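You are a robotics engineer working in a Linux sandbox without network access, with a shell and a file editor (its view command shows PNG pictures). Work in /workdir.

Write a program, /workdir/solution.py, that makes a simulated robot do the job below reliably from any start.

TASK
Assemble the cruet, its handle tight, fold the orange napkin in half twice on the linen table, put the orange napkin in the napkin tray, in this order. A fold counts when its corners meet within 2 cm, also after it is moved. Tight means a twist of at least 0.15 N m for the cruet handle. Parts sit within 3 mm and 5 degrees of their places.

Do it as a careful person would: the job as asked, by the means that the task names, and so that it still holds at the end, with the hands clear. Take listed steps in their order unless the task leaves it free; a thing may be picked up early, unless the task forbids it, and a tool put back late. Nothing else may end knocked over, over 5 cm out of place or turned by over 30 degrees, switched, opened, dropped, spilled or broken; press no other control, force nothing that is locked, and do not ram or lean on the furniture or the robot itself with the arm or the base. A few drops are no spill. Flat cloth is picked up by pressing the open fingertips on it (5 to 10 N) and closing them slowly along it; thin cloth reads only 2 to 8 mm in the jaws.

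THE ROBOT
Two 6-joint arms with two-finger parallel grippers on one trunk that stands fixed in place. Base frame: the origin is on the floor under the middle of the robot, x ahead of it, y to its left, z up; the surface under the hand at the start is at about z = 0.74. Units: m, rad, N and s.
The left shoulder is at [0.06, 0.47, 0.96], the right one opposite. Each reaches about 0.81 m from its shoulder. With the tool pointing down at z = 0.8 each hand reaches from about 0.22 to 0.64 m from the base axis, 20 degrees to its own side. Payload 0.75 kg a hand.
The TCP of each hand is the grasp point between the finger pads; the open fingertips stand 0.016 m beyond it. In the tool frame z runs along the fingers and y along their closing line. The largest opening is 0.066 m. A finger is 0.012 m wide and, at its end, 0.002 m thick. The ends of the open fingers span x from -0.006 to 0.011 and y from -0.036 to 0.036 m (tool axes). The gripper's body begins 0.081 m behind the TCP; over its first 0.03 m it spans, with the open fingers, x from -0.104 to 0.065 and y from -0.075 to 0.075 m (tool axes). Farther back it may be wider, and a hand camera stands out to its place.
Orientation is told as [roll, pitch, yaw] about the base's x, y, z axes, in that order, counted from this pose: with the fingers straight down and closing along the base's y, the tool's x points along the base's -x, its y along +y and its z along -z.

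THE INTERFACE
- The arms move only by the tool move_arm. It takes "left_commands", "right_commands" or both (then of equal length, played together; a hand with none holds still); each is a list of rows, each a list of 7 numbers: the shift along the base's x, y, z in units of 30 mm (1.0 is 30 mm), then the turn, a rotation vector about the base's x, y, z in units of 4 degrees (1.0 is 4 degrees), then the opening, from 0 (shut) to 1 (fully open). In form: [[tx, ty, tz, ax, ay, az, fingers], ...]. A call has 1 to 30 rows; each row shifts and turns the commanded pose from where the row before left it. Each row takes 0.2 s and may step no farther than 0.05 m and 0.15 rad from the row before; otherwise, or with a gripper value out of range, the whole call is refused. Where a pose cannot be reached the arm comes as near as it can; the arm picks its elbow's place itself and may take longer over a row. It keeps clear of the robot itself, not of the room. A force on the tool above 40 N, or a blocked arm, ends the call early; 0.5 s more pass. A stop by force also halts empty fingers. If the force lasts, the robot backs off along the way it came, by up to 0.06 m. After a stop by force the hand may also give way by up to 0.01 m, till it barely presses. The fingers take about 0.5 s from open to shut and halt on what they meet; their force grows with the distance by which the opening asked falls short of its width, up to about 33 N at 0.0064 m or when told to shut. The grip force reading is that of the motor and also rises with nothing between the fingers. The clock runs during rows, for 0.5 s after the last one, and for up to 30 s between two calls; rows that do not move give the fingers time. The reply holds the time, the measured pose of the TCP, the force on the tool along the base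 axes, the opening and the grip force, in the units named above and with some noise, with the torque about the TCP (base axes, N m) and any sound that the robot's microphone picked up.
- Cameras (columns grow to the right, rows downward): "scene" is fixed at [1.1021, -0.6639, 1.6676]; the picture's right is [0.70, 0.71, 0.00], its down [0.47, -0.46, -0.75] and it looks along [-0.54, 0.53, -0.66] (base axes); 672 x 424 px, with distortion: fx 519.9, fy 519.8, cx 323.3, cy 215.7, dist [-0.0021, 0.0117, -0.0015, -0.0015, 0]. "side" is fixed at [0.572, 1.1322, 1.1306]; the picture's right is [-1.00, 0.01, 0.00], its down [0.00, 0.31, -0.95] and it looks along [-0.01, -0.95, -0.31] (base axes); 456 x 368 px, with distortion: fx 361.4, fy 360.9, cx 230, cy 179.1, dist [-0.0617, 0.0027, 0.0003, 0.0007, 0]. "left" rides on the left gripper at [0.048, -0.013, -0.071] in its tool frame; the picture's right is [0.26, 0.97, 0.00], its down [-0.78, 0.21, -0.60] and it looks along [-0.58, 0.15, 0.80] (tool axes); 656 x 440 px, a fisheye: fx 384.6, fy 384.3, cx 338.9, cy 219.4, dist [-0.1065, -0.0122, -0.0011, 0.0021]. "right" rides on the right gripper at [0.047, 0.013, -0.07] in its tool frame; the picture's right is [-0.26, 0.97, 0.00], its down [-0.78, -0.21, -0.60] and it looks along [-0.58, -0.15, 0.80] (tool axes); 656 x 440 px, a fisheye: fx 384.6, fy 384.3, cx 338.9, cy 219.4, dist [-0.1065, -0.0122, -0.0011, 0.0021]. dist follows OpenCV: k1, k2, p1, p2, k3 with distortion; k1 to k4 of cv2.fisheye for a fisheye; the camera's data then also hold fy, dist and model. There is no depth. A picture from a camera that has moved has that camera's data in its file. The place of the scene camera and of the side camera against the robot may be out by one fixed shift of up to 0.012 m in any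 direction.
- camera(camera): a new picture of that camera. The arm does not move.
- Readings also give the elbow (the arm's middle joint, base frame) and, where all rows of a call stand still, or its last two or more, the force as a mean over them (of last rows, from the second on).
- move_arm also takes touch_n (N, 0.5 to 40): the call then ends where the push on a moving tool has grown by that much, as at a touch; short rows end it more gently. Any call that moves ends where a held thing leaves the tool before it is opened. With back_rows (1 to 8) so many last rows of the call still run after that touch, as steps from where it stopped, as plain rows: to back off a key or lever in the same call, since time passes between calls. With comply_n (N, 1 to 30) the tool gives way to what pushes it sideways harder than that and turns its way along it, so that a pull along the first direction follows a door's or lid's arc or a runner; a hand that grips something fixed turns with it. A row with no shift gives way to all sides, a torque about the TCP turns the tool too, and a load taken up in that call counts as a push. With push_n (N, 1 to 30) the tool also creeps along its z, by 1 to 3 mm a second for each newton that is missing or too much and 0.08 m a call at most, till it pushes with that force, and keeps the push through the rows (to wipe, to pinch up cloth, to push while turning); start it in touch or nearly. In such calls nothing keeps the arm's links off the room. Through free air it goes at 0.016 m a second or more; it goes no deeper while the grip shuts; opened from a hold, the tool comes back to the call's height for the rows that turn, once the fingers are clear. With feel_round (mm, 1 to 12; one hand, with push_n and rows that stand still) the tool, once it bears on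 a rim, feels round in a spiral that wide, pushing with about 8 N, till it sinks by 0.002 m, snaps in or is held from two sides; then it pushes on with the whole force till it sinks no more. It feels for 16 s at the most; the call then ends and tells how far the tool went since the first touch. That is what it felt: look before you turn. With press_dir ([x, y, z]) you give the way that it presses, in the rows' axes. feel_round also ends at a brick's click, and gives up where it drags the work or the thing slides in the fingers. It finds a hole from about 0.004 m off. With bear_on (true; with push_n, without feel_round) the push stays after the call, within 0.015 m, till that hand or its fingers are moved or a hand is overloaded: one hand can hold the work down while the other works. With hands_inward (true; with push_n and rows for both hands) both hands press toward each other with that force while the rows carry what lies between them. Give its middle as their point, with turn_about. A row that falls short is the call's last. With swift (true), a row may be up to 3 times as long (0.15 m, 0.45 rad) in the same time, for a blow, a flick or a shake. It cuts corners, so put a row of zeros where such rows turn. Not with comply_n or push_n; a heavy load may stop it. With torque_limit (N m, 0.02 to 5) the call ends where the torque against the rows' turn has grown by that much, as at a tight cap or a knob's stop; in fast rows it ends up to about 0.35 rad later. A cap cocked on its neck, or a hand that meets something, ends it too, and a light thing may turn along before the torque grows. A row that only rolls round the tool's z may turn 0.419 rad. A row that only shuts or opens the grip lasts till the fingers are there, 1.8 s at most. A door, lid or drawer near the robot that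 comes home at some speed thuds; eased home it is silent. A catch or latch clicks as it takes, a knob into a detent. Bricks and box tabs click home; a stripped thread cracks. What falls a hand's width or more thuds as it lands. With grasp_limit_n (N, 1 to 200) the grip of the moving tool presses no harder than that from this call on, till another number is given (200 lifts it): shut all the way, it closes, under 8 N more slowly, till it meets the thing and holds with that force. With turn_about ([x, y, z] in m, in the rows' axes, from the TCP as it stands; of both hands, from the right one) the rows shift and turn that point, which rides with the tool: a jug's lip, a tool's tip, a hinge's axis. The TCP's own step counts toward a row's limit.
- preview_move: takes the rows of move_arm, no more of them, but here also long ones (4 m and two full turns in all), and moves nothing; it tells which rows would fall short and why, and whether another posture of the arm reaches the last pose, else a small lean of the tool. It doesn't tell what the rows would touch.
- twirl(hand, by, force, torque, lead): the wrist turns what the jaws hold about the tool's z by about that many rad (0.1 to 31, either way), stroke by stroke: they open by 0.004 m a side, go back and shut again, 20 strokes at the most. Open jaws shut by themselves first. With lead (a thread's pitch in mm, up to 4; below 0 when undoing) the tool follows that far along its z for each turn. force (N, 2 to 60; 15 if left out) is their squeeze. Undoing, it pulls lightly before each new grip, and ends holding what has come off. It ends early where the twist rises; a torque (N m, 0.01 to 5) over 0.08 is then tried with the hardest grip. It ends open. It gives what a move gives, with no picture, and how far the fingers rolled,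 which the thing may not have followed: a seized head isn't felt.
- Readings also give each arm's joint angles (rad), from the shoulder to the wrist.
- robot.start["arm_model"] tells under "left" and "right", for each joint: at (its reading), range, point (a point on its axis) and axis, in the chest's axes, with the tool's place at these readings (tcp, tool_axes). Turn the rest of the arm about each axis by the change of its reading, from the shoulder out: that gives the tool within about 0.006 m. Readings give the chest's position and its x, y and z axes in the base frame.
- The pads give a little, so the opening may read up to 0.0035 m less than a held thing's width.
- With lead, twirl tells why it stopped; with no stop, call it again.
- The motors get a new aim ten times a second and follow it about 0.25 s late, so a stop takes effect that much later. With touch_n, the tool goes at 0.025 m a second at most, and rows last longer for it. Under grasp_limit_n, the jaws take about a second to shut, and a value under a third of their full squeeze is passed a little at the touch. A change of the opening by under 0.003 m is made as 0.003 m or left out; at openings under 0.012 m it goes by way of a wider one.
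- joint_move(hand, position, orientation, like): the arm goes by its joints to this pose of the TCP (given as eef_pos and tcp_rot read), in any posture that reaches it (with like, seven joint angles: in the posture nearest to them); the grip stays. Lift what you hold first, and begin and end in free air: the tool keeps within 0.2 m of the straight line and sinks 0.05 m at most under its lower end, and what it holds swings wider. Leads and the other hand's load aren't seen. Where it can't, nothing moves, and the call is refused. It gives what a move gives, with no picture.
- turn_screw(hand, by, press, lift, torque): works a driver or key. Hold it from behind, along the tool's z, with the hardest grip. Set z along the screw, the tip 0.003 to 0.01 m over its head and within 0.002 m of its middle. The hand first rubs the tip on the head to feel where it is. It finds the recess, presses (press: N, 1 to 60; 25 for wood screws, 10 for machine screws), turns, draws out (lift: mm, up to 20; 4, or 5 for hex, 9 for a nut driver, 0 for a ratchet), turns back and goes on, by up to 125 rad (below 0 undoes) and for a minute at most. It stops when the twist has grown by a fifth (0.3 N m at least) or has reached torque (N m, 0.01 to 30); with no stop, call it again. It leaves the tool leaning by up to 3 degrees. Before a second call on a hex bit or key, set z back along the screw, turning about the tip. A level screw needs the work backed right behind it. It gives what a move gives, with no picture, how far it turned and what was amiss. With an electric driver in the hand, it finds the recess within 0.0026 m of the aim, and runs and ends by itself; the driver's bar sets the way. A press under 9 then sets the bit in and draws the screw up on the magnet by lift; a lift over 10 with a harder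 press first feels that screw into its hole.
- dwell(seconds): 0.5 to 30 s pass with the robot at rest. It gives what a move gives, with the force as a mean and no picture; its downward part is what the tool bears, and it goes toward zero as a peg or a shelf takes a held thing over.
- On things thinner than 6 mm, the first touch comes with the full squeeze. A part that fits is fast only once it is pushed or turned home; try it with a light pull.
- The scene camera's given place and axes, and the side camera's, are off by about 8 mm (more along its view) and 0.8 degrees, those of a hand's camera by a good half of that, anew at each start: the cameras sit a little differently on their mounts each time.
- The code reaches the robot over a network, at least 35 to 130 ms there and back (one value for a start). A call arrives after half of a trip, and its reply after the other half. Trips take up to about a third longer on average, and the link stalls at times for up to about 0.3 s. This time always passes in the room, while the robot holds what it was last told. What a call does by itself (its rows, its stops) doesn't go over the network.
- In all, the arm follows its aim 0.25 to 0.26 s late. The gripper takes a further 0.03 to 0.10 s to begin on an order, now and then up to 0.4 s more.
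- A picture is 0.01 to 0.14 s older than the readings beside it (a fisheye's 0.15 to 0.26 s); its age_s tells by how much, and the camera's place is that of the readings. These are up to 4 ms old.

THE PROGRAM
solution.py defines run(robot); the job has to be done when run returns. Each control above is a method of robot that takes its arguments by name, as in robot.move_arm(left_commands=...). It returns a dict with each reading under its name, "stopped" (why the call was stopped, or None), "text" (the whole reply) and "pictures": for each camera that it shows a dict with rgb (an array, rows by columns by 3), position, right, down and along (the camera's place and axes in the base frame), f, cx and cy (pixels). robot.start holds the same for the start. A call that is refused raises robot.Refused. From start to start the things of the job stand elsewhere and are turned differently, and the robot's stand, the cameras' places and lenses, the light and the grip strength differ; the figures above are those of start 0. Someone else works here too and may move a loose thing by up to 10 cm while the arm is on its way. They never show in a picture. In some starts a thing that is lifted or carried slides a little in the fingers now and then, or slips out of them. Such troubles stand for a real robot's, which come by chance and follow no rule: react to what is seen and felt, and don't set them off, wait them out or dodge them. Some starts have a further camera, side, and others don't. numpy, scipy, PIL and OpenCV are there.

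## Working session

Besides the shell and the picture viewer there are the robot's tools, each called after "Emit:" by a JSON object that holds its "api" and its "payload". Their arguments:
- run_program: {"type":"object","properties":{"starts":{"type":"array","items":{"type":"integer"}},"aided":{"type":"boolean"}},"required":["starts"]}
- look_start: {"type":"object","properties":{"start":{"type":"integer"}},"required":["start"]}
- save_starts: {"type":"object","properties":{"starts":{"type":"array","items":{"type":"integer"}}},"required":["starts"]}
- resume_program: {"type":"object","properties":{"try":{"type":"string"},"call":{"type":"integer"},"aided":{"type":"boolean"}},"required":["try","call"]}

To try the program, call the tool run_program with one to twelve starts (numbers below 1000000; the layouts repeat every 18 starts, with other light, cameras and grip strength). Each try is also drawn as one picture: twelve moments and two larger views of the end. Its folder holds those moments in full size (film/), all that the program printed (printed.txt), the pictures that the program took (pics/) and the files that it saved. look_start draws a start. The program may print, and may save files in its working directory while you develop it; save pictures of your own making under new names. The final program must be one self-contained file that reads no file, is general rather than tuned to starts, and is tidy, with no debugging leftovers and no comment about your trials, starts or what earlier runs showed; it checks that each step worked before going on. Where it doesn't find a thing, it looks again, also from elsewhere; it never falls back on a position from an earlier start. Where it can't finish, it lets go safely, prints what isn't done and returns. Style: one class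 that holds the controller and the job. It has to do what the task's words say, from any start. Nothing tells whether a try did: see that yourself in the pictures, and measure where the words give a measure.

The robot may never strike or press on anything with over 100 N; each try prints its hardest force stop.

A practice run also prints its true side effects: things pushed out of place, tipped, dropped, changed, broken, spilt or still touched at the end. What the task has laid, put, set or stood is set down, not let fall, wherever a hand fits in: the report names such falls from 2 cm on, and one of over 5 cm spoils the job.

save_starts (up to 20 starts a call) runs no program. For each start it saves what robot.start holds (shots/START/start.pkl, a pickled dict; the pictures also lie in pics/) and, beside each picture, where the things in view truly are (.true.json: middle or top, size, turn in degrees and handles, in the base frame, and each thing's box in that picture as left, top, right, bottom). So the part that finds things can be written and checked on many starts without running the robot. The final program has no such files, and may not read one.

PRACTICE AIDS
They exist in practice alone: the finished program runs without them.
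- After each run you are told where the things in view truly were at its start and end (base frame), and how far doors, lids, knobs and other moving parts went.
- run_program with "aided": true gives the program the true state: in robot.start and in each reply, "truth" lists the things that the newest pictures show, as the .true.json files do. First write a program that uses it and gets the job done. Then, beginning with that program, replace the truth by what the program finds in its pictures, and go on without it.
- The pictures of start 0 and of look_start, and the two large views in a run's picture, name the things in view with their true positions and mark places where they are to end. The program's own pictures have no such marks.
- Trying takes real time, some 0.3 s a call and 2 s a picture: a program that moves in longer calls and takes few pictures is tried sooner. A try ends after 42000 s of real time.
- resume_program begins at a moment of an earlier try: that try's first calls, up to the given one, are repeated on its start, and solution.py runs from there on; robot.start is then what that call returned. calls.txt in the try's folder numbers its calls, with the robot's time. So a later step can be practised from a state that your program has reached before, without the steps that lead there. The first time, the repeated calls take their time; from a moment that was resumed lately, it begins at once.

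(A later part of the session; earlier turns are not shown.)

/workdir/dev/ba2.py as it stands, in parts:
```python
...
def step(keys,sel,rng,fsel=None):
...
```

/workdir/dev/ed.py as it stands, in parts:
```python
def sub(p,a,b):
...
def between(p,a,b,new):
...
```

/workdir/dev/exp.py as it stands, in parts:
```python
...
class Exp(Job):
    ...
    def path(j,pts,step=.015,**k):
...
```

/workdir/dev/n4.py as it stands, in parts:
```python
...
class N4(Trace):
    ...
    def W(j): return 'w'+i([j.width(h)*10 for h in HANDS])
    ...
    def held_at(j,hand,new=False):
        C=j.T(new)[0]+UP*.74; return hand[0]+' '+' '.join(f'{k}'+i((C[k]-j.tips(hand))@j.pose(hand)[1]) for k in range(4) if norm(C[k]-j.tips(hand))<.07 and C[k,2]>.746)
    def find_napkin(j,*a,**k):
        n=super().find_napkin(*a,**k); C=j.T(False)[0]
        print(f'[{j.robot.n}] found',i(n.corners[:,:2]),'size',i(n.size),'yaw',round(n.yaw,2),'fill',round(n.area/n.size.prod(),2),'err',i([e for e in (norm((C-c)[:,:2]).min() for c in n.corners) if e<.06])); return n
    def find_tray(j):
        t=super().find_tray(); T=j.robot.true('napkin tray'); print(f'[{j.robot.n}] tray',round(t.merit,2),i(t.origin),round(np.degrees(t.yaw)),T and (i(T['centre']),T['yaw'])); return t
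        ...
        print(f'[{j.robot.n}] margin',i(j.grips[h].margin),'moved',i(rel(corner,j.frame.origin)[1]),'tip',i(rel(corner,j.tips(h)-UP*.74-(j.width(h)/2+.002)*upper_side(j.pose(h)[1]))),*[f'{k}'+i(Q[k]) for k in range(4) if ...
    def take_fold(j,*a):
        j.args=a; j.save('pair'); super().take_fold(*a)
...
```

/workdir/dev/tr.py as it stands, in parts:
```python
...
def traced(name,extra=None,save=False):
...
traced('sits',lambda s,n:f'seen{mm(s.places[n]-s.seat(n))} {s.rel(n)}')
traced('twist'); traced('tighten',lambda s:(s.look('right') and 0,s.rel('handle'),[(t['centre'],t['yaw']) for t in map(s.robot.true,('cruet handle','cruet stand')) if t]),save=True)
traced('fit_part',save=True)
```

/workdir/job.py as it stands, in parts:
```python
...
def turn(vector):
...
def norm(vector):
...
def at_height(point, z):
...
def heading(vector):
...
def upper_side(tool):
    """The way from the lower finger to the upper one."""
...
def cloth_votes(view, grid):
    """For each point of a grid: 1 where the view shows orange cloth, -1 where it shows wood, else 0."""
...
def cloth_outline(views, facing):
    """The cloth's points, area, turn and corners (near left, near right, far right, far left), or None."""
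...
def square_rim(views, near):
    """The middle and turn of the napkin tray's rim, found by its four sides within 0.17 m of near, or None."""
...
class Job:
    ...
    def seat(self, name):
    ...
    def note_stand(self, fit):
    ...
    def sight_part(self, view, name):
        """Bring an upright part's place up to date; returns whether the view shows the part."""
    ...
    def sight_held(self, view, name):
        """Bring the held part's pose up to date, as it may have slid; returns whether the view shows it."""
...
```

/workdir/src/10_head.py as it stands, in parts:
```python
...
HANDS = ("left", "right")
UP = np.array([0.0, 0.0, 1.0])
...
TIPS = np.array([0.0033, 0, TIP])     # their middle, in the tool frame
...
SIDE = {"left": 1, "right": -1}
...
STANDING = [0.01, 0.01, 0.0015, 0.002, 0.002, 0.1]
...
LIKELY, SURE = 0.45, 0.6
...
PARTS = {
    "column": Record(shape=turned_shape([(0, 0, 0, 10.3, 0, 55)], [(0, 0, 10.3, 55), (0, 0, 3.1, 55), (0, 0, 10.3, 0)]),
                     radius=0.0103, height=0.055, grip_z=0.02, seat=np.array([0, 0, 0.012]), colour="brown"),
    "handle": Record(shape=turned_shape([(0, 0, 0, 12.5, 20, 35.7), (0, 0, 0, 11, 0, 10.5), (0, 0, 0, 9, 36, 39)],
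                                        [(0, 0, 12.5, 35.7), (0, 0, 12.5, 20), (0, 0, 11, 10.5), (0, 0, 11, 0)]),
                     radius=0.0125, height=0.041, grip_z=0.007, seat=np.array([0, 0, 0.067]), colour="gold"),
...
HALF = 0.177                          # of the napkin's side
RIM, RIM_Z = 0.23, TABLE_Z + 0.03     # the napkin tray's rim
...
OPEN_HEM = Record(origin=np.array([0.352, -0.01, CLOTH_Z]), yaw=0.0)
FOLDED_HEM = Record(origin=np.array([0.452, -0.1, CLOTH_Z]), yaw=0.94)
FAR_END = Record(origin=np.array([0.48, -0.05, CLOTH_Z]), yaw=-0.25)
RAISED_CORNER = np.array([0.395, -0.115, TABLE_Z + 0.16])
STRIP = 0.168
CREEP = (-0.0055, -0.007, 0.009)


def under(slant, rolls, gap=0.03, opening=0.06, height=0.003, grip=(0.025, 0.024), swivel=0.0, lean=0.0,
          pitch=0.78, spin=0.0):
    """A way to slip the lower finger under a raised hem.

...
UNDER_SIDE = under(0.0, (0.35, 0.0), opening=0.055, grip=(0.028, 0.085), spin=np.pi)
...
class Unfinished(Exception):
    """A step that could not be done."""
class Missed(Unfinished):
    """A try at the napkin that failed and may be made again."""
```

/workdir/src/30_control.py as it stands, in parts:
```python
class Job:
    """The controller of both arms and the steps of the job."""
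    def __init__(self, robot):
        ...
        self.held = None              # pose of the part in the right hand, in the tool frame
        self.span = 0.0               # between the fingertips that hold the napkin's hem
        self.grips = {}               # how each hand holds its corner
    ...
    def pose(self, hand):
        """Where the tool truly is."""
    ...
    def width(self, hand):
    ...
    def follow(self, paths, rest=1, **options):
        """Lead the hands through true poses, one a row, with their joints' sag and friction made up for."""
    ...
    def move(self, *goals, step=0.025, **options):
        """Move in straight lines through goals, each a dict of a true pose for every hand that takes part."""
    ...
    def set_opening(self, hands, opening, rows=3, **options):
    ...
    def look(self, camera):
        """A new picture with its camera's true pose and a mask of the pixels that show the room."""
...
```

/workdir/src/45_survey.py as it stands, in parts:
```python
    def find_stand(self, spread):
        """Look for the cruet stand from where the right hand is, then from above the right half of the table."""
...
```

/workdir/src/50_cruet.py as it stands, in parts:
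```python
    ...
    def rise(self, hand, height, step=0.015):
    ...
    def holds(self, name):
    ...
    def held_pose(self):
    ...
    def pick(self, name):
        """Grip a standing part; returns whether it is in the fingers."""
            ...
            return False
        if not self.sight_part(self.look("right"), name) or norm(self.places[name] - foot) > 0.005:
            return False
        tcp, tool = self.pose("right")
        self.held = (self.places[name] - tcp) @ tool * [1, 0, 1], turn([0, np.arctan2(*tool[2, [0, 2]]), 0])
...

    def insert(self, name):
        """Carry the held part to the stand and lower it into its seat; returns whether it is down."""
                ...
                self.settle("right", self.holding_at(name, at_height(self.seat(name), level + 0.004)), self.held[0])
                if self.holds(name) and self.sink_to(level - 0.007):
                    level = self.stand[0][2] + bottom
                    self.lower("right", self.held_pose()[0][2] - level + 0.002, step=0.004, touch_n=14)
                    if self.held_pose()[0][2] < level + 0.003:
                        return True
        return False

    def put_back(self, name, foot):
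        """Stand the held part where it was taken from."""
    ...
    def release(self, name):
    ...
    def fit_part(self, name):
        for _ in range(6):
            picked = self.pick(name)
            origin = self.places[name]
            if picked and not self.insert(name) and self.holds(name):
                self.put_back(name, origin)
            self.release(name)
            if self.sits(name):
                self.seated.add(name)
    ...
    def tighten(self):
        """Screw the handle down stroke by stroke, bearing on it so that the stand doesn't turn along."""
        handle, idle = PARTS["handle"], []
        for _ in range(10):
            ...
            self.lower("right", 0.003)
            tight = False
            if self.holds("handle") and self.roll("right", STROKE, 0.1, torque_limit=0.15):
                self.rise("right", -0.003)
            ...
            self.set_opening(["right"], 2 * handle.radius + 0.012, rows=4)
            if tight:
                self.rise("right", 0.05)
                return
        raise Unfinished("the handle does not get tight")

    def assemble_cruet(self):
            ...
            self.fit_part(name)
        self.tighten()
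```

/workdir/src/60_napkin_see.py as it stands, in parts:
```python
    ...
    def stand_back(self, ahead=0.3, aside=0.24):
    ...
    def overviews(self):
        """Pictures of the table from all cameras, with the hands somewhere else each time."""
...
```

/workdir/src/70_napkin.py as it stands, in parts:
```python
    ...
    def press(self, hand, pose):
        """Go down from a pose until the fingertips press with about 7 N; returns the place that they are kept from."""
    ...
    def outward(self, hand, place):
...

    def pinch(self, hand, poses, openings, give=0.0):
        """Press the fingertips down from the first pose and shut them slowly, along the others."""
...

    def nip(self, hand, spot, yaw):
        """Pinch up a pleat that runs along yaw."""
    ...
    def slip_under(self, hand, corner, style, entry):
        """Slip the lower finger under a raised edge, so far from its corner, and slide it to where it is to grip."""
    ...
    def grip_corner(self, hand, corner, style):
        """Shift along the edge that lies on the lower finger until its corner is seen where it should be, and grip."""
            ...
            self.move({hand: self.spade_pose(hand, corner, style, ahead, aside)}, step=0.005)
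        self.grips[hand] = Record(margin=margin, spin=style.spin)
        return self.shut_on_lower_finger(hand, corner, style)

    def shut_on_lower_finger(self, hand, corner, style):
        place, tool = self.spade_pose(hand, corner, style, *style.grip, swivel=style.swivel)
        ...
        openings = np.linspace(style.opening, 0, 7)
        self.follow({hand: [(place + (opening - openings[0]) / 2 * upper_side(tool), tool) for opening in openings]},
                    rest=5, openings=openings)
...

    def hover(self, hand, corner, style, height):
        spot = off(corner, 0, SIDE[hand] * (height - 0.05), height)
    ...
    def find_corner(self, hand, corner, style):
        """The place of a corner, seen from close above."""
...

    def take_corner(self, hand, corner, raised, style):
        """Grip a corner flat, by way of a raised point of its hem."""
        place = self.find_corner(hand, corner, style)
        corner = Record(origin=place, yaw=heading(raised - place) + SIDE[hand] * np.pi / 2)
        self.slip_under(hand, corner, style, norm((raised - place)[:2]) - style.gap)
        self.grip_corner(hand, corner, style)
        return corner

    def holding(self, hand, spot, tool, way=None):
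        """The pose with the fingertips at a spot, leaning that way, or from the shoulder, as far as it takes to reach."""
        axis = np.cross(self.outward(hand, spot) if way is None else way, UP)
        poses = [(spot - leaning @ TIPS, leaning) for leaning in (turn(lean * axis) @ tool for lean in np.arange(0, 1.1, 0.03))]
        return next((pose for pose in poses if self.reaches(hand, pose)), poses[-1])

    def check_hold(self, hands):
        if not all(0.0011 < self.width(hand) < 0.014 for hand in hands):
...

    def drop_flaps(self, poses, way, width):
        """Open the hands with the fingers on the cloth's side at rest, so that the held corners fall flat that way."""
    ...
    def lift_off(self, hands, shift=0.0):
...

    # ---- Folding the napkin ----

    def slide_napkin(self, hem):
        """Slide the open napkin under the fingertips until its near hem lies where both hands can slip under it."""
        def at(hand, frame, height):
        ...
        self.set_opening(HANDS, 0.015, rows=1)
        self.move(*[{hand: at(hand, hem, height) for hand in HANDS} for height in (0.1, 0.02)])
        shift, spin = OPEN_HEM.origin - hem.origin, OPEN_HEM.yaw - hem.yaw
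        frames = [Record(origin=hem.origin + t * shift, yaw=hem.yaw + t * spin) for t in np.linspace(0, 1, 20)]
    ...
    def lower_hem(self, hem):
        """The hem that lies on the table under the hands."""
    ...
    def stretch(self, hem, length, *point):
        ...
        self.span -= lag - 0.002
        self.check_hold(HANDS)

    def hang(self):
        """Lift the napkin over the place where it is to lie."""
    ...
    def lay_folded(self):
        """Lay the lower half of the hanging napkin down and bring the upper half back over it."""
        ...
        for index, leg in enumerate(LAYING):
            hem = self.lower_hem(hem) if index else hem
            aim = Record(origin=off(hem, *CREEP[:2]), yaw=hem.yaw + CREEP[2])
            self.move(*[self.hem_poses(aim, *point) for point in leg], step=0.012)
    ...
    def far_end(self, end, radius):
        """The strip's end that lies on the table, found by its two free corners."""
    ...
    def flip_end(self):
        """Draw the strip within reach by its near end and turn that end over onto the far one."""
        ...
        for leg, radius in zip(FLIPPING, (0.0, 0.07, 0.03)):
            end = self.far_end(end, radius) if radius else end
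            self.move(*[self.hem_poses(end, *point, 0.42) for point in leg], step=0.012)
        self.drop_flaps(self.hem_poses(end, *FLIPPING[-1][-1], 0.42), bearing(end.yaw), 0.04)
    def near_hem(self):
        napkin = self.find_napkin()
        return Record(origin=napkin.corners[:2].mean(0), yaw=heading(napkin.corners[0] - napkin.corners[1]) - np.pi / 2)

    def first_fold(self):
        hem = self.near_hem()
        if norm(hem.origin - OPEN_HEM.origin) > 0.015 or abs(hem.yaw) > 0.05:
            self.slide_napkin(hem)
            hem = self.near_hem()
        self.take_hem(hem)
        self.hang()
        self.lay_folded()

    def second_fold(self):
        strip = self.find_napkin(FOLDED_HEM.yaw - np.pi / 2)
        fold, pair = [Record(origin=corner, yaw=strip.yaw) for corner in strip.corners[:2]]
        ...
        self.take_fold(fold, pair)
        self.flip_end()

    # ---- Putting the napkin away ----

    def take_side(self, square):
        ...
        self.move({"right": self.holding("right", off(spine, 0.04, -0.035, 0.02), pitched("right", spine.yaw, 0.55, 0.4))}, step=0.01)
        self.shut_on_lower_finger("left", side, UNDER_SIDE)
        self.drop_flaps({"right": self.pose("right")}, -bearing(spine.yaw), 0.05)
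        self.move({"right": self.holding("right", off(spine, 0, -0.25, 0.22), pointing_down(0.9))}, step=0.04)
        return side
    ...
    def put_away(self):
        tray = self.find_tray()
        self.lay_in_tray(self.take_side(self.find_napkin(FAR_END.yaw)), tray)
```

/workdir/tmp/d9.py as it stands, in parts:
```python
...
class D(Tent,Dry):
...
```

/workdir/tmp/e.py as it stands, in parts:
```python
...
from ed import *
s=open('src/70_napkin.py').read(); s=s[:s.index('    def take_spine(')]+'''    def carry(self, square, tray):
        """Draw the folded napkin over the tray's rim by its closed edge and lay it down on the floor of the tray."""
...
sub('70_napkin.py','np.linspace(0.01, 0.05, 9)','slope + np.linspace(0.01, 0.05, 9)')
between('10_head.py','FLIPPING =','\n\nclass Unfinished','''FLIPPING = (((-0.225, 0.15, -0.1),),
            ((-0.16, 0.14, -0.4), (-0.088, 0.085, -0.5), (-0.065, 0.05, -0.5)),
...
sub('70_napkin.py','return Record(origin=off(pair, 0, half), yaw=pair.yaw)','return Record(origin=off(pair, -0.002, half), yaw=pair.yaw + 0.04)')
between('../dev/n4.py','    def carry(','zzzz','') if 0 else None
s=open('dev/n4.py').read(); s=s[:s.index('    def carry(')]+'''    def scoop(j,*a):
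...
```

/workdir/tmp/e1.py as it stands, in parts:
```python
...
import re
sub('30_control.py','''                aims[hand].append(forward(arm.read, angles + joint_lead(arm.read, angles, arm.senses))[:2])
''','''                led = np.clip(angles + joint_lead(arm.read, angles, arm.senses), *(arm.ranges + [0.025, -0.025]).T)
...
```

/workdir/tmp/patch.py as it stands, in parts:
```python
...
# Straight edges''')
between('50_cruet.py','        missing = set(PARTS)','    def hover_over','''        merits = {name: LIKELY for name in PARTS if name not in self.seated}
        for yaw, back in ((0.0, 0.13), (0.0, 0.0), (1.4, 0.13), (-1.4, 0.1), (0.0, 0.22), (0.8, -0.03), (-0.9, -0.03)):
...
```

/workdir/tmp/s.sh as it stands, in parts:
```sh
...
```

```bash
cd /workdir && grep -h "found" runs/1[1-4]*/out.txt | sed 's/.*size/size/' | sort | awk '{printf "%s %s %s | ",$2,$4,$6} NR%6==0{print ""}'; echo; grep -h "hold w\|^span" runs/12[345]*/out.txt | awk '{printf "%s ",$3}'; echo; sed -n 199,236p src/20_geom.py; cat dev/rec.py | head -30
```

```text
[187,187] -0.51 0.89 | [188,185] -0.06 0.96 | [189,178] -0.14 0.94 | [189,181] -0.21 0.98 | [189,190] -0.15 0.94 | [189,190] -0.2 0.92 | 
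[194,190] -0.4 0.89 | [195,184] -0.27 0.96 | [197,181] -0.12 0.91 | [197,182] -0.38 0.92 | [198,181] -0.42 0.86 | [199,179] -0.13 0.93 | 
[201,189] -0.25 0.92 | [209,180] -0.35 0.9 | [209,183] -0.32 0.86 | [209,189] -0.32 0.91 | [212,193] -0.3 0.87 | [220,179] -0.42 0.89 | 
[343,375] -0.15 0.87 | [350,363] -0.2 0.89 | [354,358] -0.03 0.96 | [354,359] 0.07 0.96 | [356,359] -0.09 0.93 | [356,360] -0.07 0.91 | 
[356,360] 0.0 0.96 | [357,359] -0.24 0.96 | [357,360] -0.15 0.94 | [357,361] -0.07 0.92 | [359,362] 0.07 0.9 | [361,355] -0.03 0.96 | 
[361,361] -0.05 0.92 | [362,356] -0.06 0.96 | [362,356] -0.06 0.96 | [362,356] 0.03 0.96 | [362,356] 0.04 0.96 | [362,356] 0.16 0.96 | 
[362,356] 0.16 0.96 | [362,358] -0.17 0.95 | [363,177] -0.58 0.97 | [363,354] 0.03 0.96 | [363,355] 0.01 0.96 | [363,357] -0.07 0.96 | 
[363,358] -0.02 0.96 | [365,208] -0.79 0.81 | [366,355] -0.1 0.95 | [366,355] -0.1 0.95 | [366,359] 0.05 0.95 | [368,181] -0.54 0.96 | 
[368,183] -0.57 0.95 | [369,182] -0.63 0.97 | [369,183] -0.63 0.97 | [369,356] 0.02 0.9 | [372,182] -0.59 0.95 | [374,185] -0.57 0.93 | 
[375,183] -0.62 0.93 | [375,184] -0.61 0.93 | [375,197] -0.67 0.88 | [378,181] -0.57 0.93 | [381,181] -0.59 0.92 | [383,186] -0.6 0.91 | 
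[390,185] -0.57 0.9 | 
w[18,151] w[18,18] w[18,14] w[18,14] w[18,14] w[43,403] w[25,22] w[22,22] w[22,18] w[400,97] w[32,97] w[20,150] w[17,17] w[17,14] w[17,14] w[17,14] w[24,398] w[24,20] w[34,20] w[31,20] w[401,92] w[37,95] w[18,150] w[18,15] w[15,15] w[15,15] w[15,15] w[25,400] w[25,20] w[30,20] w[30,18] w[405,85] w[22,83] 
def fit_shape(view, shape, pose, spread, slack, others=(), prior=None):
    """Lay a shape's edges on the picture's, which lie within slack (m) of them.

    spread: how far its place (3) and turn (3) may be from the prior."""
    place, axes = pose
    prior = prior or pose
    stiffness = np.diag(1 / np.square(spread))
    support, count = 0.0, 0
    scale = view.focal[0] / norm(place + axes @ shape.circles[0, [0, 1, 3]] - view.place)
    grain = max(1.0, 0.0004 * scale)
    for reach in np.round(np.geomspace(max(4.0, slack * scale / grain), 2.0, 5)):
        local, tangents, rim = outline(shape, (view.place - place) @ axes)
        points = place + local @ axes.T
        pixels, normals = edge_normals(view, points, tangents @ axes.T)
        seen = (sample(view.free, pixels) > 0.99) & unhidden(points, view.place, others)
        count = seen.sum()
        if count < 15:
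            return Record(place=place, axes=axes, support=0.0, count=count)
        local, pixels, normals = local[seen], pixels[seen], normals[seen]
        offsets, strength = find_edges(view.image, pixels, normals * grain, reach, rim[seen, None] * BRASS)
        targets, normals = pixels + normals * grain * offsets[:, None], normals / grain
        trust = np.clip((strength - 4) / 8, 0, 1) * np.where(rim[seen], max(1.0, reach / 2), 1.0)
        for _ in range(3):
            arms = local @ axes.T
            pixels = project(view, place + arms)
            miss = ((pixels - targets) * normals).sum(1)
            slope = np.stack([((project(view, place + arms + 1e-5 * e) - pixels) * normals).sum(1) / 1e-5
                              for e in np.eye(3)], 1)
            slope = np.c_[slope, np.cross(arms, slope)]
            weight = trust / (1 + (4 * miss / reach) ** 2) / (0.5 * reach) ** 2
            drift = np.r_[place - prior[0], turn_vector(axes @ prior[1].T)]
            step = -np.linalg.solve(slope.T @ (slope * weight[:, None]) + stiffness,
                                    slope.T @ (weight * miss) + stiffness @ drift)
            place, axes = place + step[:3], turn(step[3:]) @ axes
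        support = float(np.mean((np.abs(miss) < 1.2) * np.minimum(trust, 1)))
    return Record(place=place, axes=axes, support=support, count=count)


"""dev-only recorder around robot"""
import pickle, time, numpy as np
class Rec:
    def __init__(s,robot):
        s._r=robot; s.start=robot.start; s.Refused=robot.Refused; s.f=open('log.pkl','wb'); s.n=0
        s.truth=robot.start.get('truth'); s._d(('start',{},robot.start))
    def _d(s,x):
        pickle.dump(x,s.f); s.f.flush()
    def note(s,k,v=None): s._d(('note',{'k':k},v))
    def true(s,name):
        for t in s.truth or []:
            if t['name']==name and 'centre' in t: return t
    def __getattr__(s,name):
        fn=getattr(s._r,name)
        def call(**kw):
            r=fn(**kw); s.n+=1
            if r.get('truth'): s.truth=r['truth']
            q={k:v for k,v in r.items() if k!='arm_model'}; q['n']=s.n
            if q.get('pictures'):
                import cv2
                q['pictures']={c:dict(p,rgb=cv2.imencode('.png',p['rgb'])[1]) for c,p in q['pictures'].items()}
            s._d((name,kw,q)); return r
        return call
def load(path):
    import cv2,glob,os
    if isinstance(path,int): path=glob.glob(f'/workdir/runs/{path:03d}_*')[0]
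    out=[]
    with open(os.path.join(path,'log.pkl'),'rb') as f:
        while True:
            try: x=pickle.load(f)
```

```bash
cd /workdir && cat build.sh && python3 - <<'E'
import sys; sys.path[:0]=['dev']
from ed import *
# cruet
sub('50_cruet.py','''        if not self.sight_part(self.look("right"), name) or norm(self.places[name] - foot) > 0.005:
            return False
''','''        leaning = name in self.handled and norm(foot - self.seat(name)) < PARTS[name].radius + 0.01
        if not (self.sight_part(self.look("right"), name) and norm(self.places[name] - foot) < 0.005):
            if not leaning:
                return False
            self.places[name] = foot
''')
sub('50_cruet.py','''                    if self.held_pose()[0][2] < level + 0.003:
                        return True
        return False
''','''                    if self.is_down(name, level):
                        return True
        return False
''')
sub('50_cruet.py','''    def insert(self, name):''','''    def is_down(self, name, level):
        """Whether the held part has reached a level, and not merely slid or swung in the fingers."""
        axis = self.held[1][:, 2]
        self.sight_held(self.look("right"), name)
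        return self.held_pose()[0][2] < level + 0.004 and norm(self.held[1][:, 2] - axis) < 0.1

    def insert(self, name):''')
sub('50_cruet.py','''            picked = self.pick(name)
            origin = self.places[name]
            if picked and not self.insert(name) and self.holds(name):
                self.put_back(name, origin)
            self.release(name)
''','''            lifted = self.pick(name)
            origin = self.places[name]
            try:
                lifted = lifted and not self.insert(name)
            finally:
                if lifted and self.holds(name):
                    self.put_back(name, origin)
                self.release(name)
''')
sub('50_cruet.py','''            if tight:
                self.rise("right", 0.05)
                return
        raise Unfinished("the handle does not get tight")''','''            if tight:
                break
        self.rise("right", 0.05)
        if not tight:
            raise Unfinished("the handle does not get tight")''')
sub('50_cruet.py','''handle, idle = PARTS["handle"], []''','''handle, idle, tight = PARTS["handle"], [], False''')
sub('50_cruet.py','''            tight = False
            if self.holds''','''            if self.holds''')
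sub('50_cruet.py','''        self.tighten()
''','''        self.tighten()
        self.note_stand(self.find_stand(STANDING))
''')
# napkin sight
between('60_napkin_see.py','    def find_napkin(','    def find_tray(','''    def find_napkin(self, shape):
        """The outline of the napkin, which has to lie flat in that shape."""
        for views in self.overviews():
            self.napkin = cloth_outline(views, shape.yaw)
            if self.napkin and np.abs(self.napkin.size - shape.size - 0.008).max() < 0.036:
                return self.napkin
        raise Unfinished(f"the napkin is not seen to lie {shape.name}")

    def check_unmoved(self, hands):
        """Before the fingers come down on the napkin, see that it still lies where it was found."""
        points = self.napkin.points[None, ::5]
        votes = sum(cloth_votes(view, points) / norm(points - view.place) for view in map(self.look, ("scene", *hands)))
        if np.mean(votes < 0) > 0.1:
            raise Missed("the napkin has been moved")

''')
sub('45_survey.py','self.find_napkin()','self.find_napkin(SPREAD)')
sub('30_control.py','''        self.span = 0.0 ''','''        self.napkin = None            # its outline where it was last seen
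        self.taken = {}               # the pose in which each hand last shut on the napkin
        self.span = 0.0 ''')
sub('10_head.py','''STRIP = 0.168
''','''STRIP = 0.168

# How the napkin lies after no, one and two folds.
SPREAD = Record(name="open", size=(2 * HALF, 2 * HALF), yaw=OPEN_HEM.yaw)
HALVED = Record(name="folded in half", size=(2 * HALF, HALF), yaw=FOLDED_HEM.yaw - np.pi / 2)
QUARTERED = Record(name="folded twice", size=(HALF, HALF), yaw=FAR_END.yaw)
''')
N='70_napkin.py'
between(N,'    def pinch(','    def nip(','''    def shut(self, hand, poses, openings):
        """Shut the fingers slowly on the napkin while the hand goes through poses."""
        self.taken[hand] = poses[-1]
        self.follow({hand: poses}, rest=5, openings=openings)

    def pinch(self, hand, poses, openings, give=0.0):
        """Press the fingertips down from the first pose and shut them slowly, along the others."""
        (place, tool), self.arms[hand].opening = poses[0], openings[0]
        self.move({hand: (place + 0.06 * UP, tool)})
        self.check_unmoved([hand])
        self.move({hand: (place + 0.005 * UP, tool)}, step=0.02)
        shift = self.press(hand, poses[0]) - place - tool @ TIPS + give - 0.003 * self.outward(hand, place)
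        self.shut(hand, [(place + shift, tool) for place, tool in poses], openings)
        self.check_hold([hand])

''')
between(N,'        self.follow({hand: [(place + (opening','    def hover(','''        self.shut(hand, [(place + (opening - style.opening) / 2 * upper_side(tool), tool) for opening in openings], openings)

''')
sub(N,'''        self.grips[hand] = Record(margin=margin, spin=style.spin)
        return self.shut_on''','''        self.grips[hand] = Record(margin=margin, spin=style.spin)
        self.shut_on''')
between(N,'    def take_corner(','    def holding(','''    def take_corner(self, hand, corner, raised, style):
        """Grip a corner flat, by way of a point of its hem that the other hand has raised; returns the corner."""
        for closeness in (1.0, 0.85):
            place = self.find_corner(hand, corner, style)
            corner = Record(origin=place, yaw=heading(raised - place) + SIDE[hand] * np.pi / 2)
            self.check_hold(set(HANDS) - {hand})
            self.slip_under(hand, corner, style, norm((raised - place)[:2]) - closeness * style.gap)
            self.grip_corner(hand, corner, style)
            if self.holds_cloth(hand):
                return corner
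            self.lift_off([hand])
        raise Missed("a corner of the napkin could not be gripped")

''')
between(N,'    def check_hold(','    def drop_flaps(','''    def holds_cloth(self, hand):
        return 0.0008 < self.width(hand) < 0.014

    def check_hold(self, hands):
        if not all(map(self.holds_cloth, hands)):
            raise Missed("the napkin is not in the fingers")

''')
sub(N,'''    # ---- Folding the napkin ----
''','''    def set_down(self):
        """Take what the hands hold of the napkin back to where they took it, and let it go."""
        poses = {hand: (place + 0.015 * UP, tool) for hand, (place, tool) in self.taken.items() if self.holds_cloth(hand)}
        if poses:
            self.move(poses, step=0.015)
            self.set_opening(poses, 0.035)
        for hand in HANDS:
            self.lift_off([hand], -0.045 * at_height(self.pose(hand)[1][:, 2], 0))

    # ---- Folding the napkin ----
''')
sub(N,'''        self.move(*[{hand: at(hand, hem, height) for hand in HANDS} for height in (0.1, 0.02)])
''','''        self.move({hand: at(hand, hem, 0.07) for hand in HANDS})
        self.check_unmoved(HANDS)
        self.move({hand: at(hand, hem, 0.02) for hand in HANDS})
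''')
sub(N,'''            hem = self.lower_hem(hem) if index else hem
''','''            self.check_hold(HANDS)
            hem = self.lower_hem(hem) if index else hem
''')
sub(N,'''            end = self.far_end(end, radius) if radius else end
''','''            self.check_hold(HANDS)
            end = self.far_end(end, radius) if radius else end
''')
sub(N,'''        napkin = self.find_napkin()
''','''        napkin = self.find_napkin(SPREAD)
''')
sub(N,'''        if norm(hem.origin - OPEN_HEM.origin) > 0.015 or abs(hem.yaw) > 0.05:
            self.slide_napkin(hem)
            hem = self.near_hem()
''','''        for slack in (0.015, 0.03):
            if norm(hem.origin - OPEN_HEM.origin) > slack or abs(hem.yaw - OPEN_HEM.yaw) > 3.5 * slack:
                self.slide_napkin(hem)
                hem = self.near_hem()
''')
sub(N,'''        self.lay_folded()
''','''        self.lay_folded()
        self.find_napkin(HALVED)
''')
sub(N,'self.find_napkin(FOLDED_HEM.yaw - np.pi / 2)','self.find_napkin(HALVED)')
sub(N,'''        self.flip_end()
''','''        self.flip_end()
        self.find_napkin(QUARTERED)
''')
sub(N,'''        self.shut_on_lower_finger("left", side, UNDER_SIDE)
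''','''        self.shut_on_lower_finger("left", side, UNDER_SIDE)
        self.check_hold(["left"])
''')
sub(N,'''        self.lay_in_tray(self.take_side(self.find_napkin(FAR_END.yaw)), tray)
''','''        side = self.take_side(self.find_napkin(QUARTERED))
        again = square_rim([self.look("scene")], tray.origin)
        if again and again.merit > SURE and norm(again.origin - tray.origin) > 0.012:
            tray = again
        self.lay_in_tray(side, tray)
        inside = (self.find_napkin(QUARTERED).points - tray.origin) @ turn(UP * tray.yaw)[:, :2]
        if np.mean(np.abs(inside).max(1) < RIM / 2) < 0.95:
            raise Unfinished("the napkin is not within the tray's rim")

''')
open('src/80_run.py','w').write('''    # ---- The whole job ----

    def persist(self, step):
        """Do a step, beginning anew when the napkin was missed."""
        for attempts_left in (3, 2, 1, 0):
            try:
                return step()
            except Missed:
                if not attempts_left:
                    raise
                self.set_down()

    def run(self):
        steps = [("looking round", self.survey), ("assembling the cruet", self.assemble_cruet),
                 ("the napkin's first fold", self.first_fold), ("its second fold", self.second_fold),
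                 ("putting it in the napkin tray", self.put_away)]
        try:
            while steps:
                self.persist(steps[0][1])
                steps.pop(0)
            print("The cruet is assembled and the folded napkin lies in its tray.")
        except (Unfinished, self.robot.Refused) as trouble:
            print(f"Stopped because {trouble}. Not done: {', '.join(name for name, _ in steps)}.")
            self.set_down()
        self.stand_back()


def run(robot):
    Job(robot).run()
''')
sub('../dev/n4.py',"    def take_fold(j,*a):","""    def shut(j,h,*a):
        super().shut(h,*a); print(f'[{j.robot.n}] shut',j.W(),j.held_at(h,True))
    def set_down(j):
        print(f'[{j.robot.n}] FAIL set_down',sys.exc_info()[1]); super().set_down()
    def check_unmoved(j,hands):
        P=j.napkin.points[None,::5]; V=[]; look=j.look; j.look=lambda c:V.append(look(c)) or V[-1]
        try: super().check_unmoved(hands)
        finally: del j.look; v=sum(cloth_votes(x,P)/norm(P-x.place) for x in V); print(f'[{j.robot.n}] unmoved {np.mean(v<0):.3f} {np.mean(v>0):.2f}')
    def first_fold(j): j.save('cruet'); super().first_fold()
    def take_fold(j,*a):""")
between('../dev/n4.py','    def check_hold(','    def shut_on_lower_finger(','')
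sub('../dev/tr.py',"traced('twist');","traced('is_down'); traced('twist');")
E
./build.sh; python3 dev/lint.py x; cat > tmp/whole.py <<'E'
import sys; sys.path[:0]=['/workdir/dev']
from n4 import *
def run(robot): N4(robot).run()
E
cp tmp/whole.py solution.py; sed -i 's/NO FIT\\|Error/NO FIT\\|Error\\|Stopped/' tmp/s.sh
```

```text
#!/bin/bash
cd /workdir; cat src/*.py > job.py; python3 -c "import ast;ast.parse(open('job.py').read())"
python3 dev/lint.py
unused upward_force
long 90
long 509
long 534
long 578
long 626
long 844
long 938
long 981
long 1178
long 1328
long 1357
long 1359
long 1380
long 1389
long 1434
long 1472
long 1489
long 1533
long 1536
```

Emit:
{"api": "run_program", "payload": {"starts": [19,21,23,27,30,34], "aided": true}}

```text
start 19: the program ran to its end; ended at 667 s after 408 calls; force stops 0; side effects: none; picture: runs/142_start19/film.png
truly, at the start (base frame, m): salt pot middle [0.355, -0.272, 0.775], turned -90.0 degrees; pepper pot middle [0.355, -0.342, 0.775], turned -90.0 degrees; oregano pot middle [0.433, -0.45, 0.775], turned -90.0 degrees; mustard pot middle [0.352, -0.418, 0.775], turned -90.0 degrees; cruet column middle [0.5, -0.45, 0.771], turned -90.0 degrees; cruet handle middle [0.55, -0.42, 0.764], turned -90.0 degrees; orange napkin middle [0.421, -0.033, 0.741], its own corners [[0.259, 0.16, 0.741], [0.232, -0.195, 0.741], [0.582, -0.221, 0.741], [0.609, 0.124, 0.741]], 98% lying open; linen table top [0.545, -0.02, 0.74], turned -90.0 degrees; napkin tray top [0.445, 0.32, 0.745], turned -90.0 degrees; cruet tray middle [0.445, -0.36, 0.746], turned -90.0 degrees; cruet stand middle [0.489, -0.324, 0.783], turned -90.0 degrees; napkin tray middle [0.445, 0.32, 0.755], turned -90.0 degrees
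truly, at the end (base frame, m): salt pot middle [0.522, -0.355, 0.787], turned -151.0 degrees; pepper pot middle [0.525, -0.288, 0.787], turned -121.0 degrees; oregano pot middle [0.458, -0.287, 0.787], turned -103.0 degrees; mustard pot middle [0.456, -0.353, 0.787], turned -67.0 degrees; cruet column middle [0.49, -0.32, 0.783], turned -95.0 degrees; cruet handle middle [0.49, -0.321, 0.831], turned -53.0 degrees; orange napkin middle [0.446, 0.331, 0.748], its own corners [[0.53, 0.245, 0.748], [0.53, 0.247, 0.747], [0.53, 0.246, 0.746], [0.522, 0.244, 0.749]], 25% lying open; linen table top [0.545, -0.02, 0.74], turned -90.0 degrees; napkin tray top [0.445, 0.32, 0.745], turned -90.0 degrees; napkin tray middle [0.445, 0.32, 0.755], turned -90.0 degrees; cruet tray middle [0.446, -0.359, 0.746], turned -90.0 degrees; cruet stand middle [0.49, -0.321, 0.783], turned -92.0 degrees

start 21: the program ran to its end; ended at 687 s after 426 calls; force stops 0; side effects: none; picture: runs/142_start21/film.png
truly, at the start (base frame, m): salt pot middle [0.355, -0.272, 0.775], turned -90.0 degrees; pepper pot middle [0.355, -0.342, 0.775], turned -90.0 degrees; oregano pot middle [0.433, -0.45, 0.775], turned -90.0 degrees; mustard pot middle [0.352, -0.418, 0.775], turned -90.0 degrees; cruet column middle [0.5, -0.45, 0.771], turned -90.0 degrees; cruet handle middle [0.55, -0.42, 0.764], turned -90.0 degrees; orange napkin middle [0.42, -0.032, 0.741], its own corners [[0.253, 0.156, 0.741], [0.235, -0.2, 0.741], [0.586, -0.216, 0.741], [0.603, 0.131, 0.741]], 98% lying open; linen table top [0.545, -0.02, 0.74], turned -90.0 degrees; napkin tray top [0.445, 0.32, 0.745], turned -90.0 degrees; cruet stand middle [0.489, -0.324, 0.783], turned -90.0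 degrees; cruet tray middle [0.445, -0.36, 0.746], turned -90.0 degrees; napkin tray middle [0.445, 0.32, 0.755], turned -90.0 degrees
truly, at the end (base frame, m): salt pot middle [0.52, -0.355, 0.787], turned -152.0 degrees; pepper pot middle [0.522, -0.289, 0.787], turned -112.0 degrees; oregano pot middle [0.456, -0.286, 0.787], turned -107.0 degrees; mustard pot middle [0.454, -0.353, 0.787], turned -67.0 degrees; cruet column middle [0.488, -0.321, 0.783], turned -96.0 degrees; cruet handle middle [0.488, -0.321, 0.831], turned -46.0 degrees; orange napkin middle [0.441, 0.34, 0.748], its own corners [[0.528, 0.262, 0.748], [0.527, 0.254, 0.746], [0.526, 0.252, 0.746], [0.521, 0.26, 0.749]], 25% lying open; linen table top [0.545, -0.02, 0.74], turned -90.0 degrees; napkin tray top [0.445, 0.32, 0.745], turned -90.0 degrees; napkin tray middle [0.445, 0.32, 0.755], turned -90.0 degrees; cruet tray middle [0.445, -0.359, 0.746], turned -90.0 degrees; cruet stand middle [0.488, -0.321, 0.783], turned -92.0 degrees

start 23: the program ran to its end; ended at 664 s after 415 calls; force stops 0; side effects: none; picture: runs/142_start23/film.png
truly, at the start (base frame, m): salt pot middle [0.355, -0.272, 0.775], turned -90.0 degrees; pepper pot middle [0.355, -0.342, 0.775], turned -90.0 degrees; oregano pot middle [0.433, -0.45, 0.775], turned -90.0 degrees; mustard pot middle [0.352, -0.418, 0.775], turned -90.0 degrees; cruet column middle [0.5, -0.45, 0.771], turned -90.0 degrees; cruet handle middle [0.55, -0.42, 0.764], turned -90.0 degrees; orange napkin middle [0.481, -0.031, 0.741], its own corners [[0.296, 0.14, 0.741], [0.313, -0.215, 0.741], [0.664, -0.198, 0.741], [0.648, 0.149, 0.741]], 98% lying open; linen table top [0.545, -0.02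, 0.74], turned -90.0 degrees; napkin tray top [0.445, 0.32, 0.745], turned -90.0 degrees; cruet tray middle [0.445, -0.36, 0.746], turned -90.0 degrees; cruet stand middle [0.489, -0.324, 0.783], turned -90.0 degrees; napkin tray middle [0.445, 0.32, 0.755], turned -90.0 degrees
truly, at the end (base frame, m): salt pot middle [0.514, -0.356, 0.787], turned -156.0 degrees; pepper pot middle [0.52, -0.29, 0.787], turned -117.0 degrees; oregano pot middle [0.455, -0.284, 0.787], turned -111.0 degrees; mustard pot middle [0.449, -0.351, 0.787], turned -71.0 degrees; cruet column middle [0.483, -0.321, 0.783], turned -102.0 degrees; cruet handle middle [0.484, -0.321, 0.831], turned -70.0 degrees; orange napkin middle [0.456, 0.328, 0.747], its own corners [[0.542, 0.25, 0.748], [0.543, 0.244, 0.746], [0.541, 0.242, 0.746], [0.537, 0.247, 0.749]], 26% lying open; linen table top [0.545, -0.02, 0.74], turned -90.0 degrees; napkin tray top [0.445, 0.32, 0.745], turned -90.0 degrees; napkin tray middle [0.445, 0.32, 0.755], turned -90.0 degrees; cruet tray middle [0.444, -0.359, 0.746], turned -90.0 degrees; cruet stand middle [0.484, -0.321, 0.783], turned -95.0 degrees

start 27: the program ran to its end; ended at 824 s after 525 calls; force stops 1, the hardest at 40 N; side effects: none; picture: runs/142_start27/film.png
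truly, at the start (base frame, m): salt pot middle [0.355, -0.272, 0.775], turned -90.0 degrees; pepper pot middle [0.355, -0.342, 0.775], turned -90.0 degrees; oregano pot middle [0.433, -0.45, 0.775], turned -90.0 degrees; mustard pot middle [0.352, -0.418, 0.775], turned -90.0 degrees; cruet column middle [0.5, -0.45, 0.771], turned -90.0 degrees; cruet handle middle [0.55, -0.42, 0.764], turned -90.0 degrees; orange napkin middle [0.502, -0.036, 0.741], its own corners [[0.314, 0.132, 0.741], [0.338, -0.223, 0.741], [0.688, -0.199, 0.741], [0.666, 0.147, 0.741]], 97% lying open; linen table top [0.545, -0.02, 0.74], turned -90.0 degrees; napkin tray top [0.445, 0.32, 0.745], turned -90.0 degrees; cruet tray middle [0.445, -0.36, 0.746], turned -90.0 degrees; cruet stand middle [0.489, -0.324, 0.783], turned -90.0 degrees
truly, at the end (base frame, m): salt pot middle [0.514, -0.356, 0.787], turned -154.0 degrees; pepper pot middle [0.519, -0.29, 0.787], turned -115.0 degrees; oregano pot middle [0.452, -0.283, 0.787], turned -114.0 degrees; mustard pot middle [0.447, -0.35, 0.787], turned -69.0 degrees; cruet column middle [0.484, -0.32, 0.783], turned -104.0 degrees; cruet handle middle [0.483, -0.32, 0.831], turned -58.0 degrees; orange napkin middle [0.44, -0.042, 0.749], its own corners [[0.305, 0.026, 0.741], [0.53, -0.182, 0.741], [0.588, -0.162, 0.741], [0.324, 0.008, 0.741]], 40% lying open; linen table top [0.545, -0.02, 0.74], turned -90.0 degrees; napkin tray top [0.445, 0.32, 0.745], turned -90.0 degrees; cruet tray middle [0.445, -0.359, 0.746], turned -90.0 degrees; cruet stand middle [0.483, -0.32, 0.783], turned -95.0 degrees; napkin tray middle [0.445, 0.32, 0.755], turned -90.0 degrees

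start 30: the program ran to its end; ended at 683 s after 430 calls; force stops 0; side effects: none; picture: runs/142_start30/film.png
truly, at the start (base frame, m): salt pot middle [0.355, -0.272, 0.775], turned -90.0 degrees; pepper pot middle [0.355, -0.342, 0.775], turned -90.0 degrees; oregano pot middle [0.433, -0.45, 0.775], turned -90.0 degrees; mustard pot middle [0.352, -0.418, 0.775], turned -90.0 degrees; cruet column middle [0.5, -0.45, 0.771], turned -90.0 degrees; cruet handle middle [0.55, -0.42, 0.764], turned -90.0 degrees; orange napkin middle [0.491, -0.001, 0.741], its own corners [[0.323, 0.186, 0.741], [0.307, -0.169, 0.741], [0.658, -0.184, 0.741], [0.674, 0.162, 0.741]], 98% lying open; linen table top [0.545, -0.02, 0.74], turned -90.0 degrees; napkin tray top [0.445, 0.32, 0.745], turned -90.0 degrees; cruet tray middle [0.445, -0.36, 0.746], turned -90.0 degrees; cruet stand middle [0.489, -0.324, 0.783], turned -90.0 degrees
truly, at the end (base frame, m): salt pot middle [0.516, -0.381, 0.787], turned -151.0 degrees; pepper pot middle [0.516, -0.314, 0.787], turned -116.0 degrees; oregano pot middle [0.451, -0.313, 0.787], turned -107.0 degrees; mustard pot middle [0.449, -0.379, 0.787], turned -60.0 degrees; cruet column middle [0.484, -0.347, 0.783], turned -94.0 degrees; cruet handle middle [0.483, -0.347, 0.831], turned -53.0 degrees; orange napkin middle [0.442, 0.325, 0.748], its own corners [[0.534, 0.248, 0.749], [0.531, 0.237, 0.746], [0.526, 0.236, 0.746], [0.531, 0.267, 0.749]], 26% lying open; linen table top [0.545, -0.02, 0.74], turned -90.0 degrees; napkin tray top [0.445, 0.32, 0.745], turned -90.0 degrees; napkin tray middle [0.445, 0.32, 0.755], turned -90.0 degrees; cruet tray middle [0.446, -0.361, 0.746], turned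 -90.0 degrees; cruet stand middle [0.483, -0.347, 0.783], turned -91.0 degrees

start 34: the program ran to its end; ended at 693 s after 425 calls; force stops 0; side effects: none; picture: runs/142_start34/film.png
truly, at the start (base frame, m): salt pot middle [0.355, -0.272, 0.775], turned -90.0 degrees; pepper pot middle [0.355, -0.342, 0.775], turned -90.0 degrees; oregano pot middle [0.433, -0.45, 0.775], turned -90.0 degrees; mustard pot middle [0.352, -0.418, 0.775], turned -90.0 degrees; cruet column middle [0.5, -0.45, 0.771], turned -90.0 degrees; cruet handle middle [0.55, -0.42, 0.764], turned -90.0 degrees; orange napkin middle [0.471, -0.002, 0.741], its own corners [[0.286, 0.169, 0.741], [0.304, -0.187, 0.741], [0.654, -0.168, 0.741], [0.638, 0.178, 0.741]], 97% lying open; linen table top [0.545, -0.02, 0.74], turned -90.0 degrees; napkin tray top [0.445, 0.32, 0.745], turned -90.0 degrees; cruet tray middle [0.445, -0.36, 0.746], turned -90.0 degrees; cruet stand middle [0.489, -0.324, 0.783], turned -90.0 degrees; napkin tray middle [0.445, 0.32, 0.755], turned -90.0 degrees
truly, at the end (base frame, m): salt pot middle [0.524, -0.357, 0.787], turned -150.0 degrees; pepper pot middle [0.525, -0.29, 0.787], turned -110.0 degrees; oregano pot middle [0.457, -0.29, 0.787], turned -101.0 degrees; mustard pot middle [0.458, -0.357, 0.787], turned -65.0 degrees; cruet column middle [0.491, -0.323, 0.783], turned -97.0 degrees; cruet handle middle [0.491, -0.323, 0.831], turned -62.0 degrees; orange napkin middle [0.452, 0.312, 0.747], its own corners [[0.542, 0.234, 0.748], [0.538, 0.229, 0.747], [0.539, 0.227, 0.746], [0.536, 0.235, 0.749]], 26% lying open; linen table top [0.545, -0.02, 0.74], turned -90.0 degrees; napkin tray top [0.445,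 0.32, 0.745], turned -90.0 degrees; napkin tray middle [0.445, 0.32, 0.755], turned -90.0 degrees; cruet tray middle [0.447, -0.359, 0.746], turned -90.0 degrees; cruet stand middle [0.491, -0.323, 0.783], turned -90.0 degrees
```

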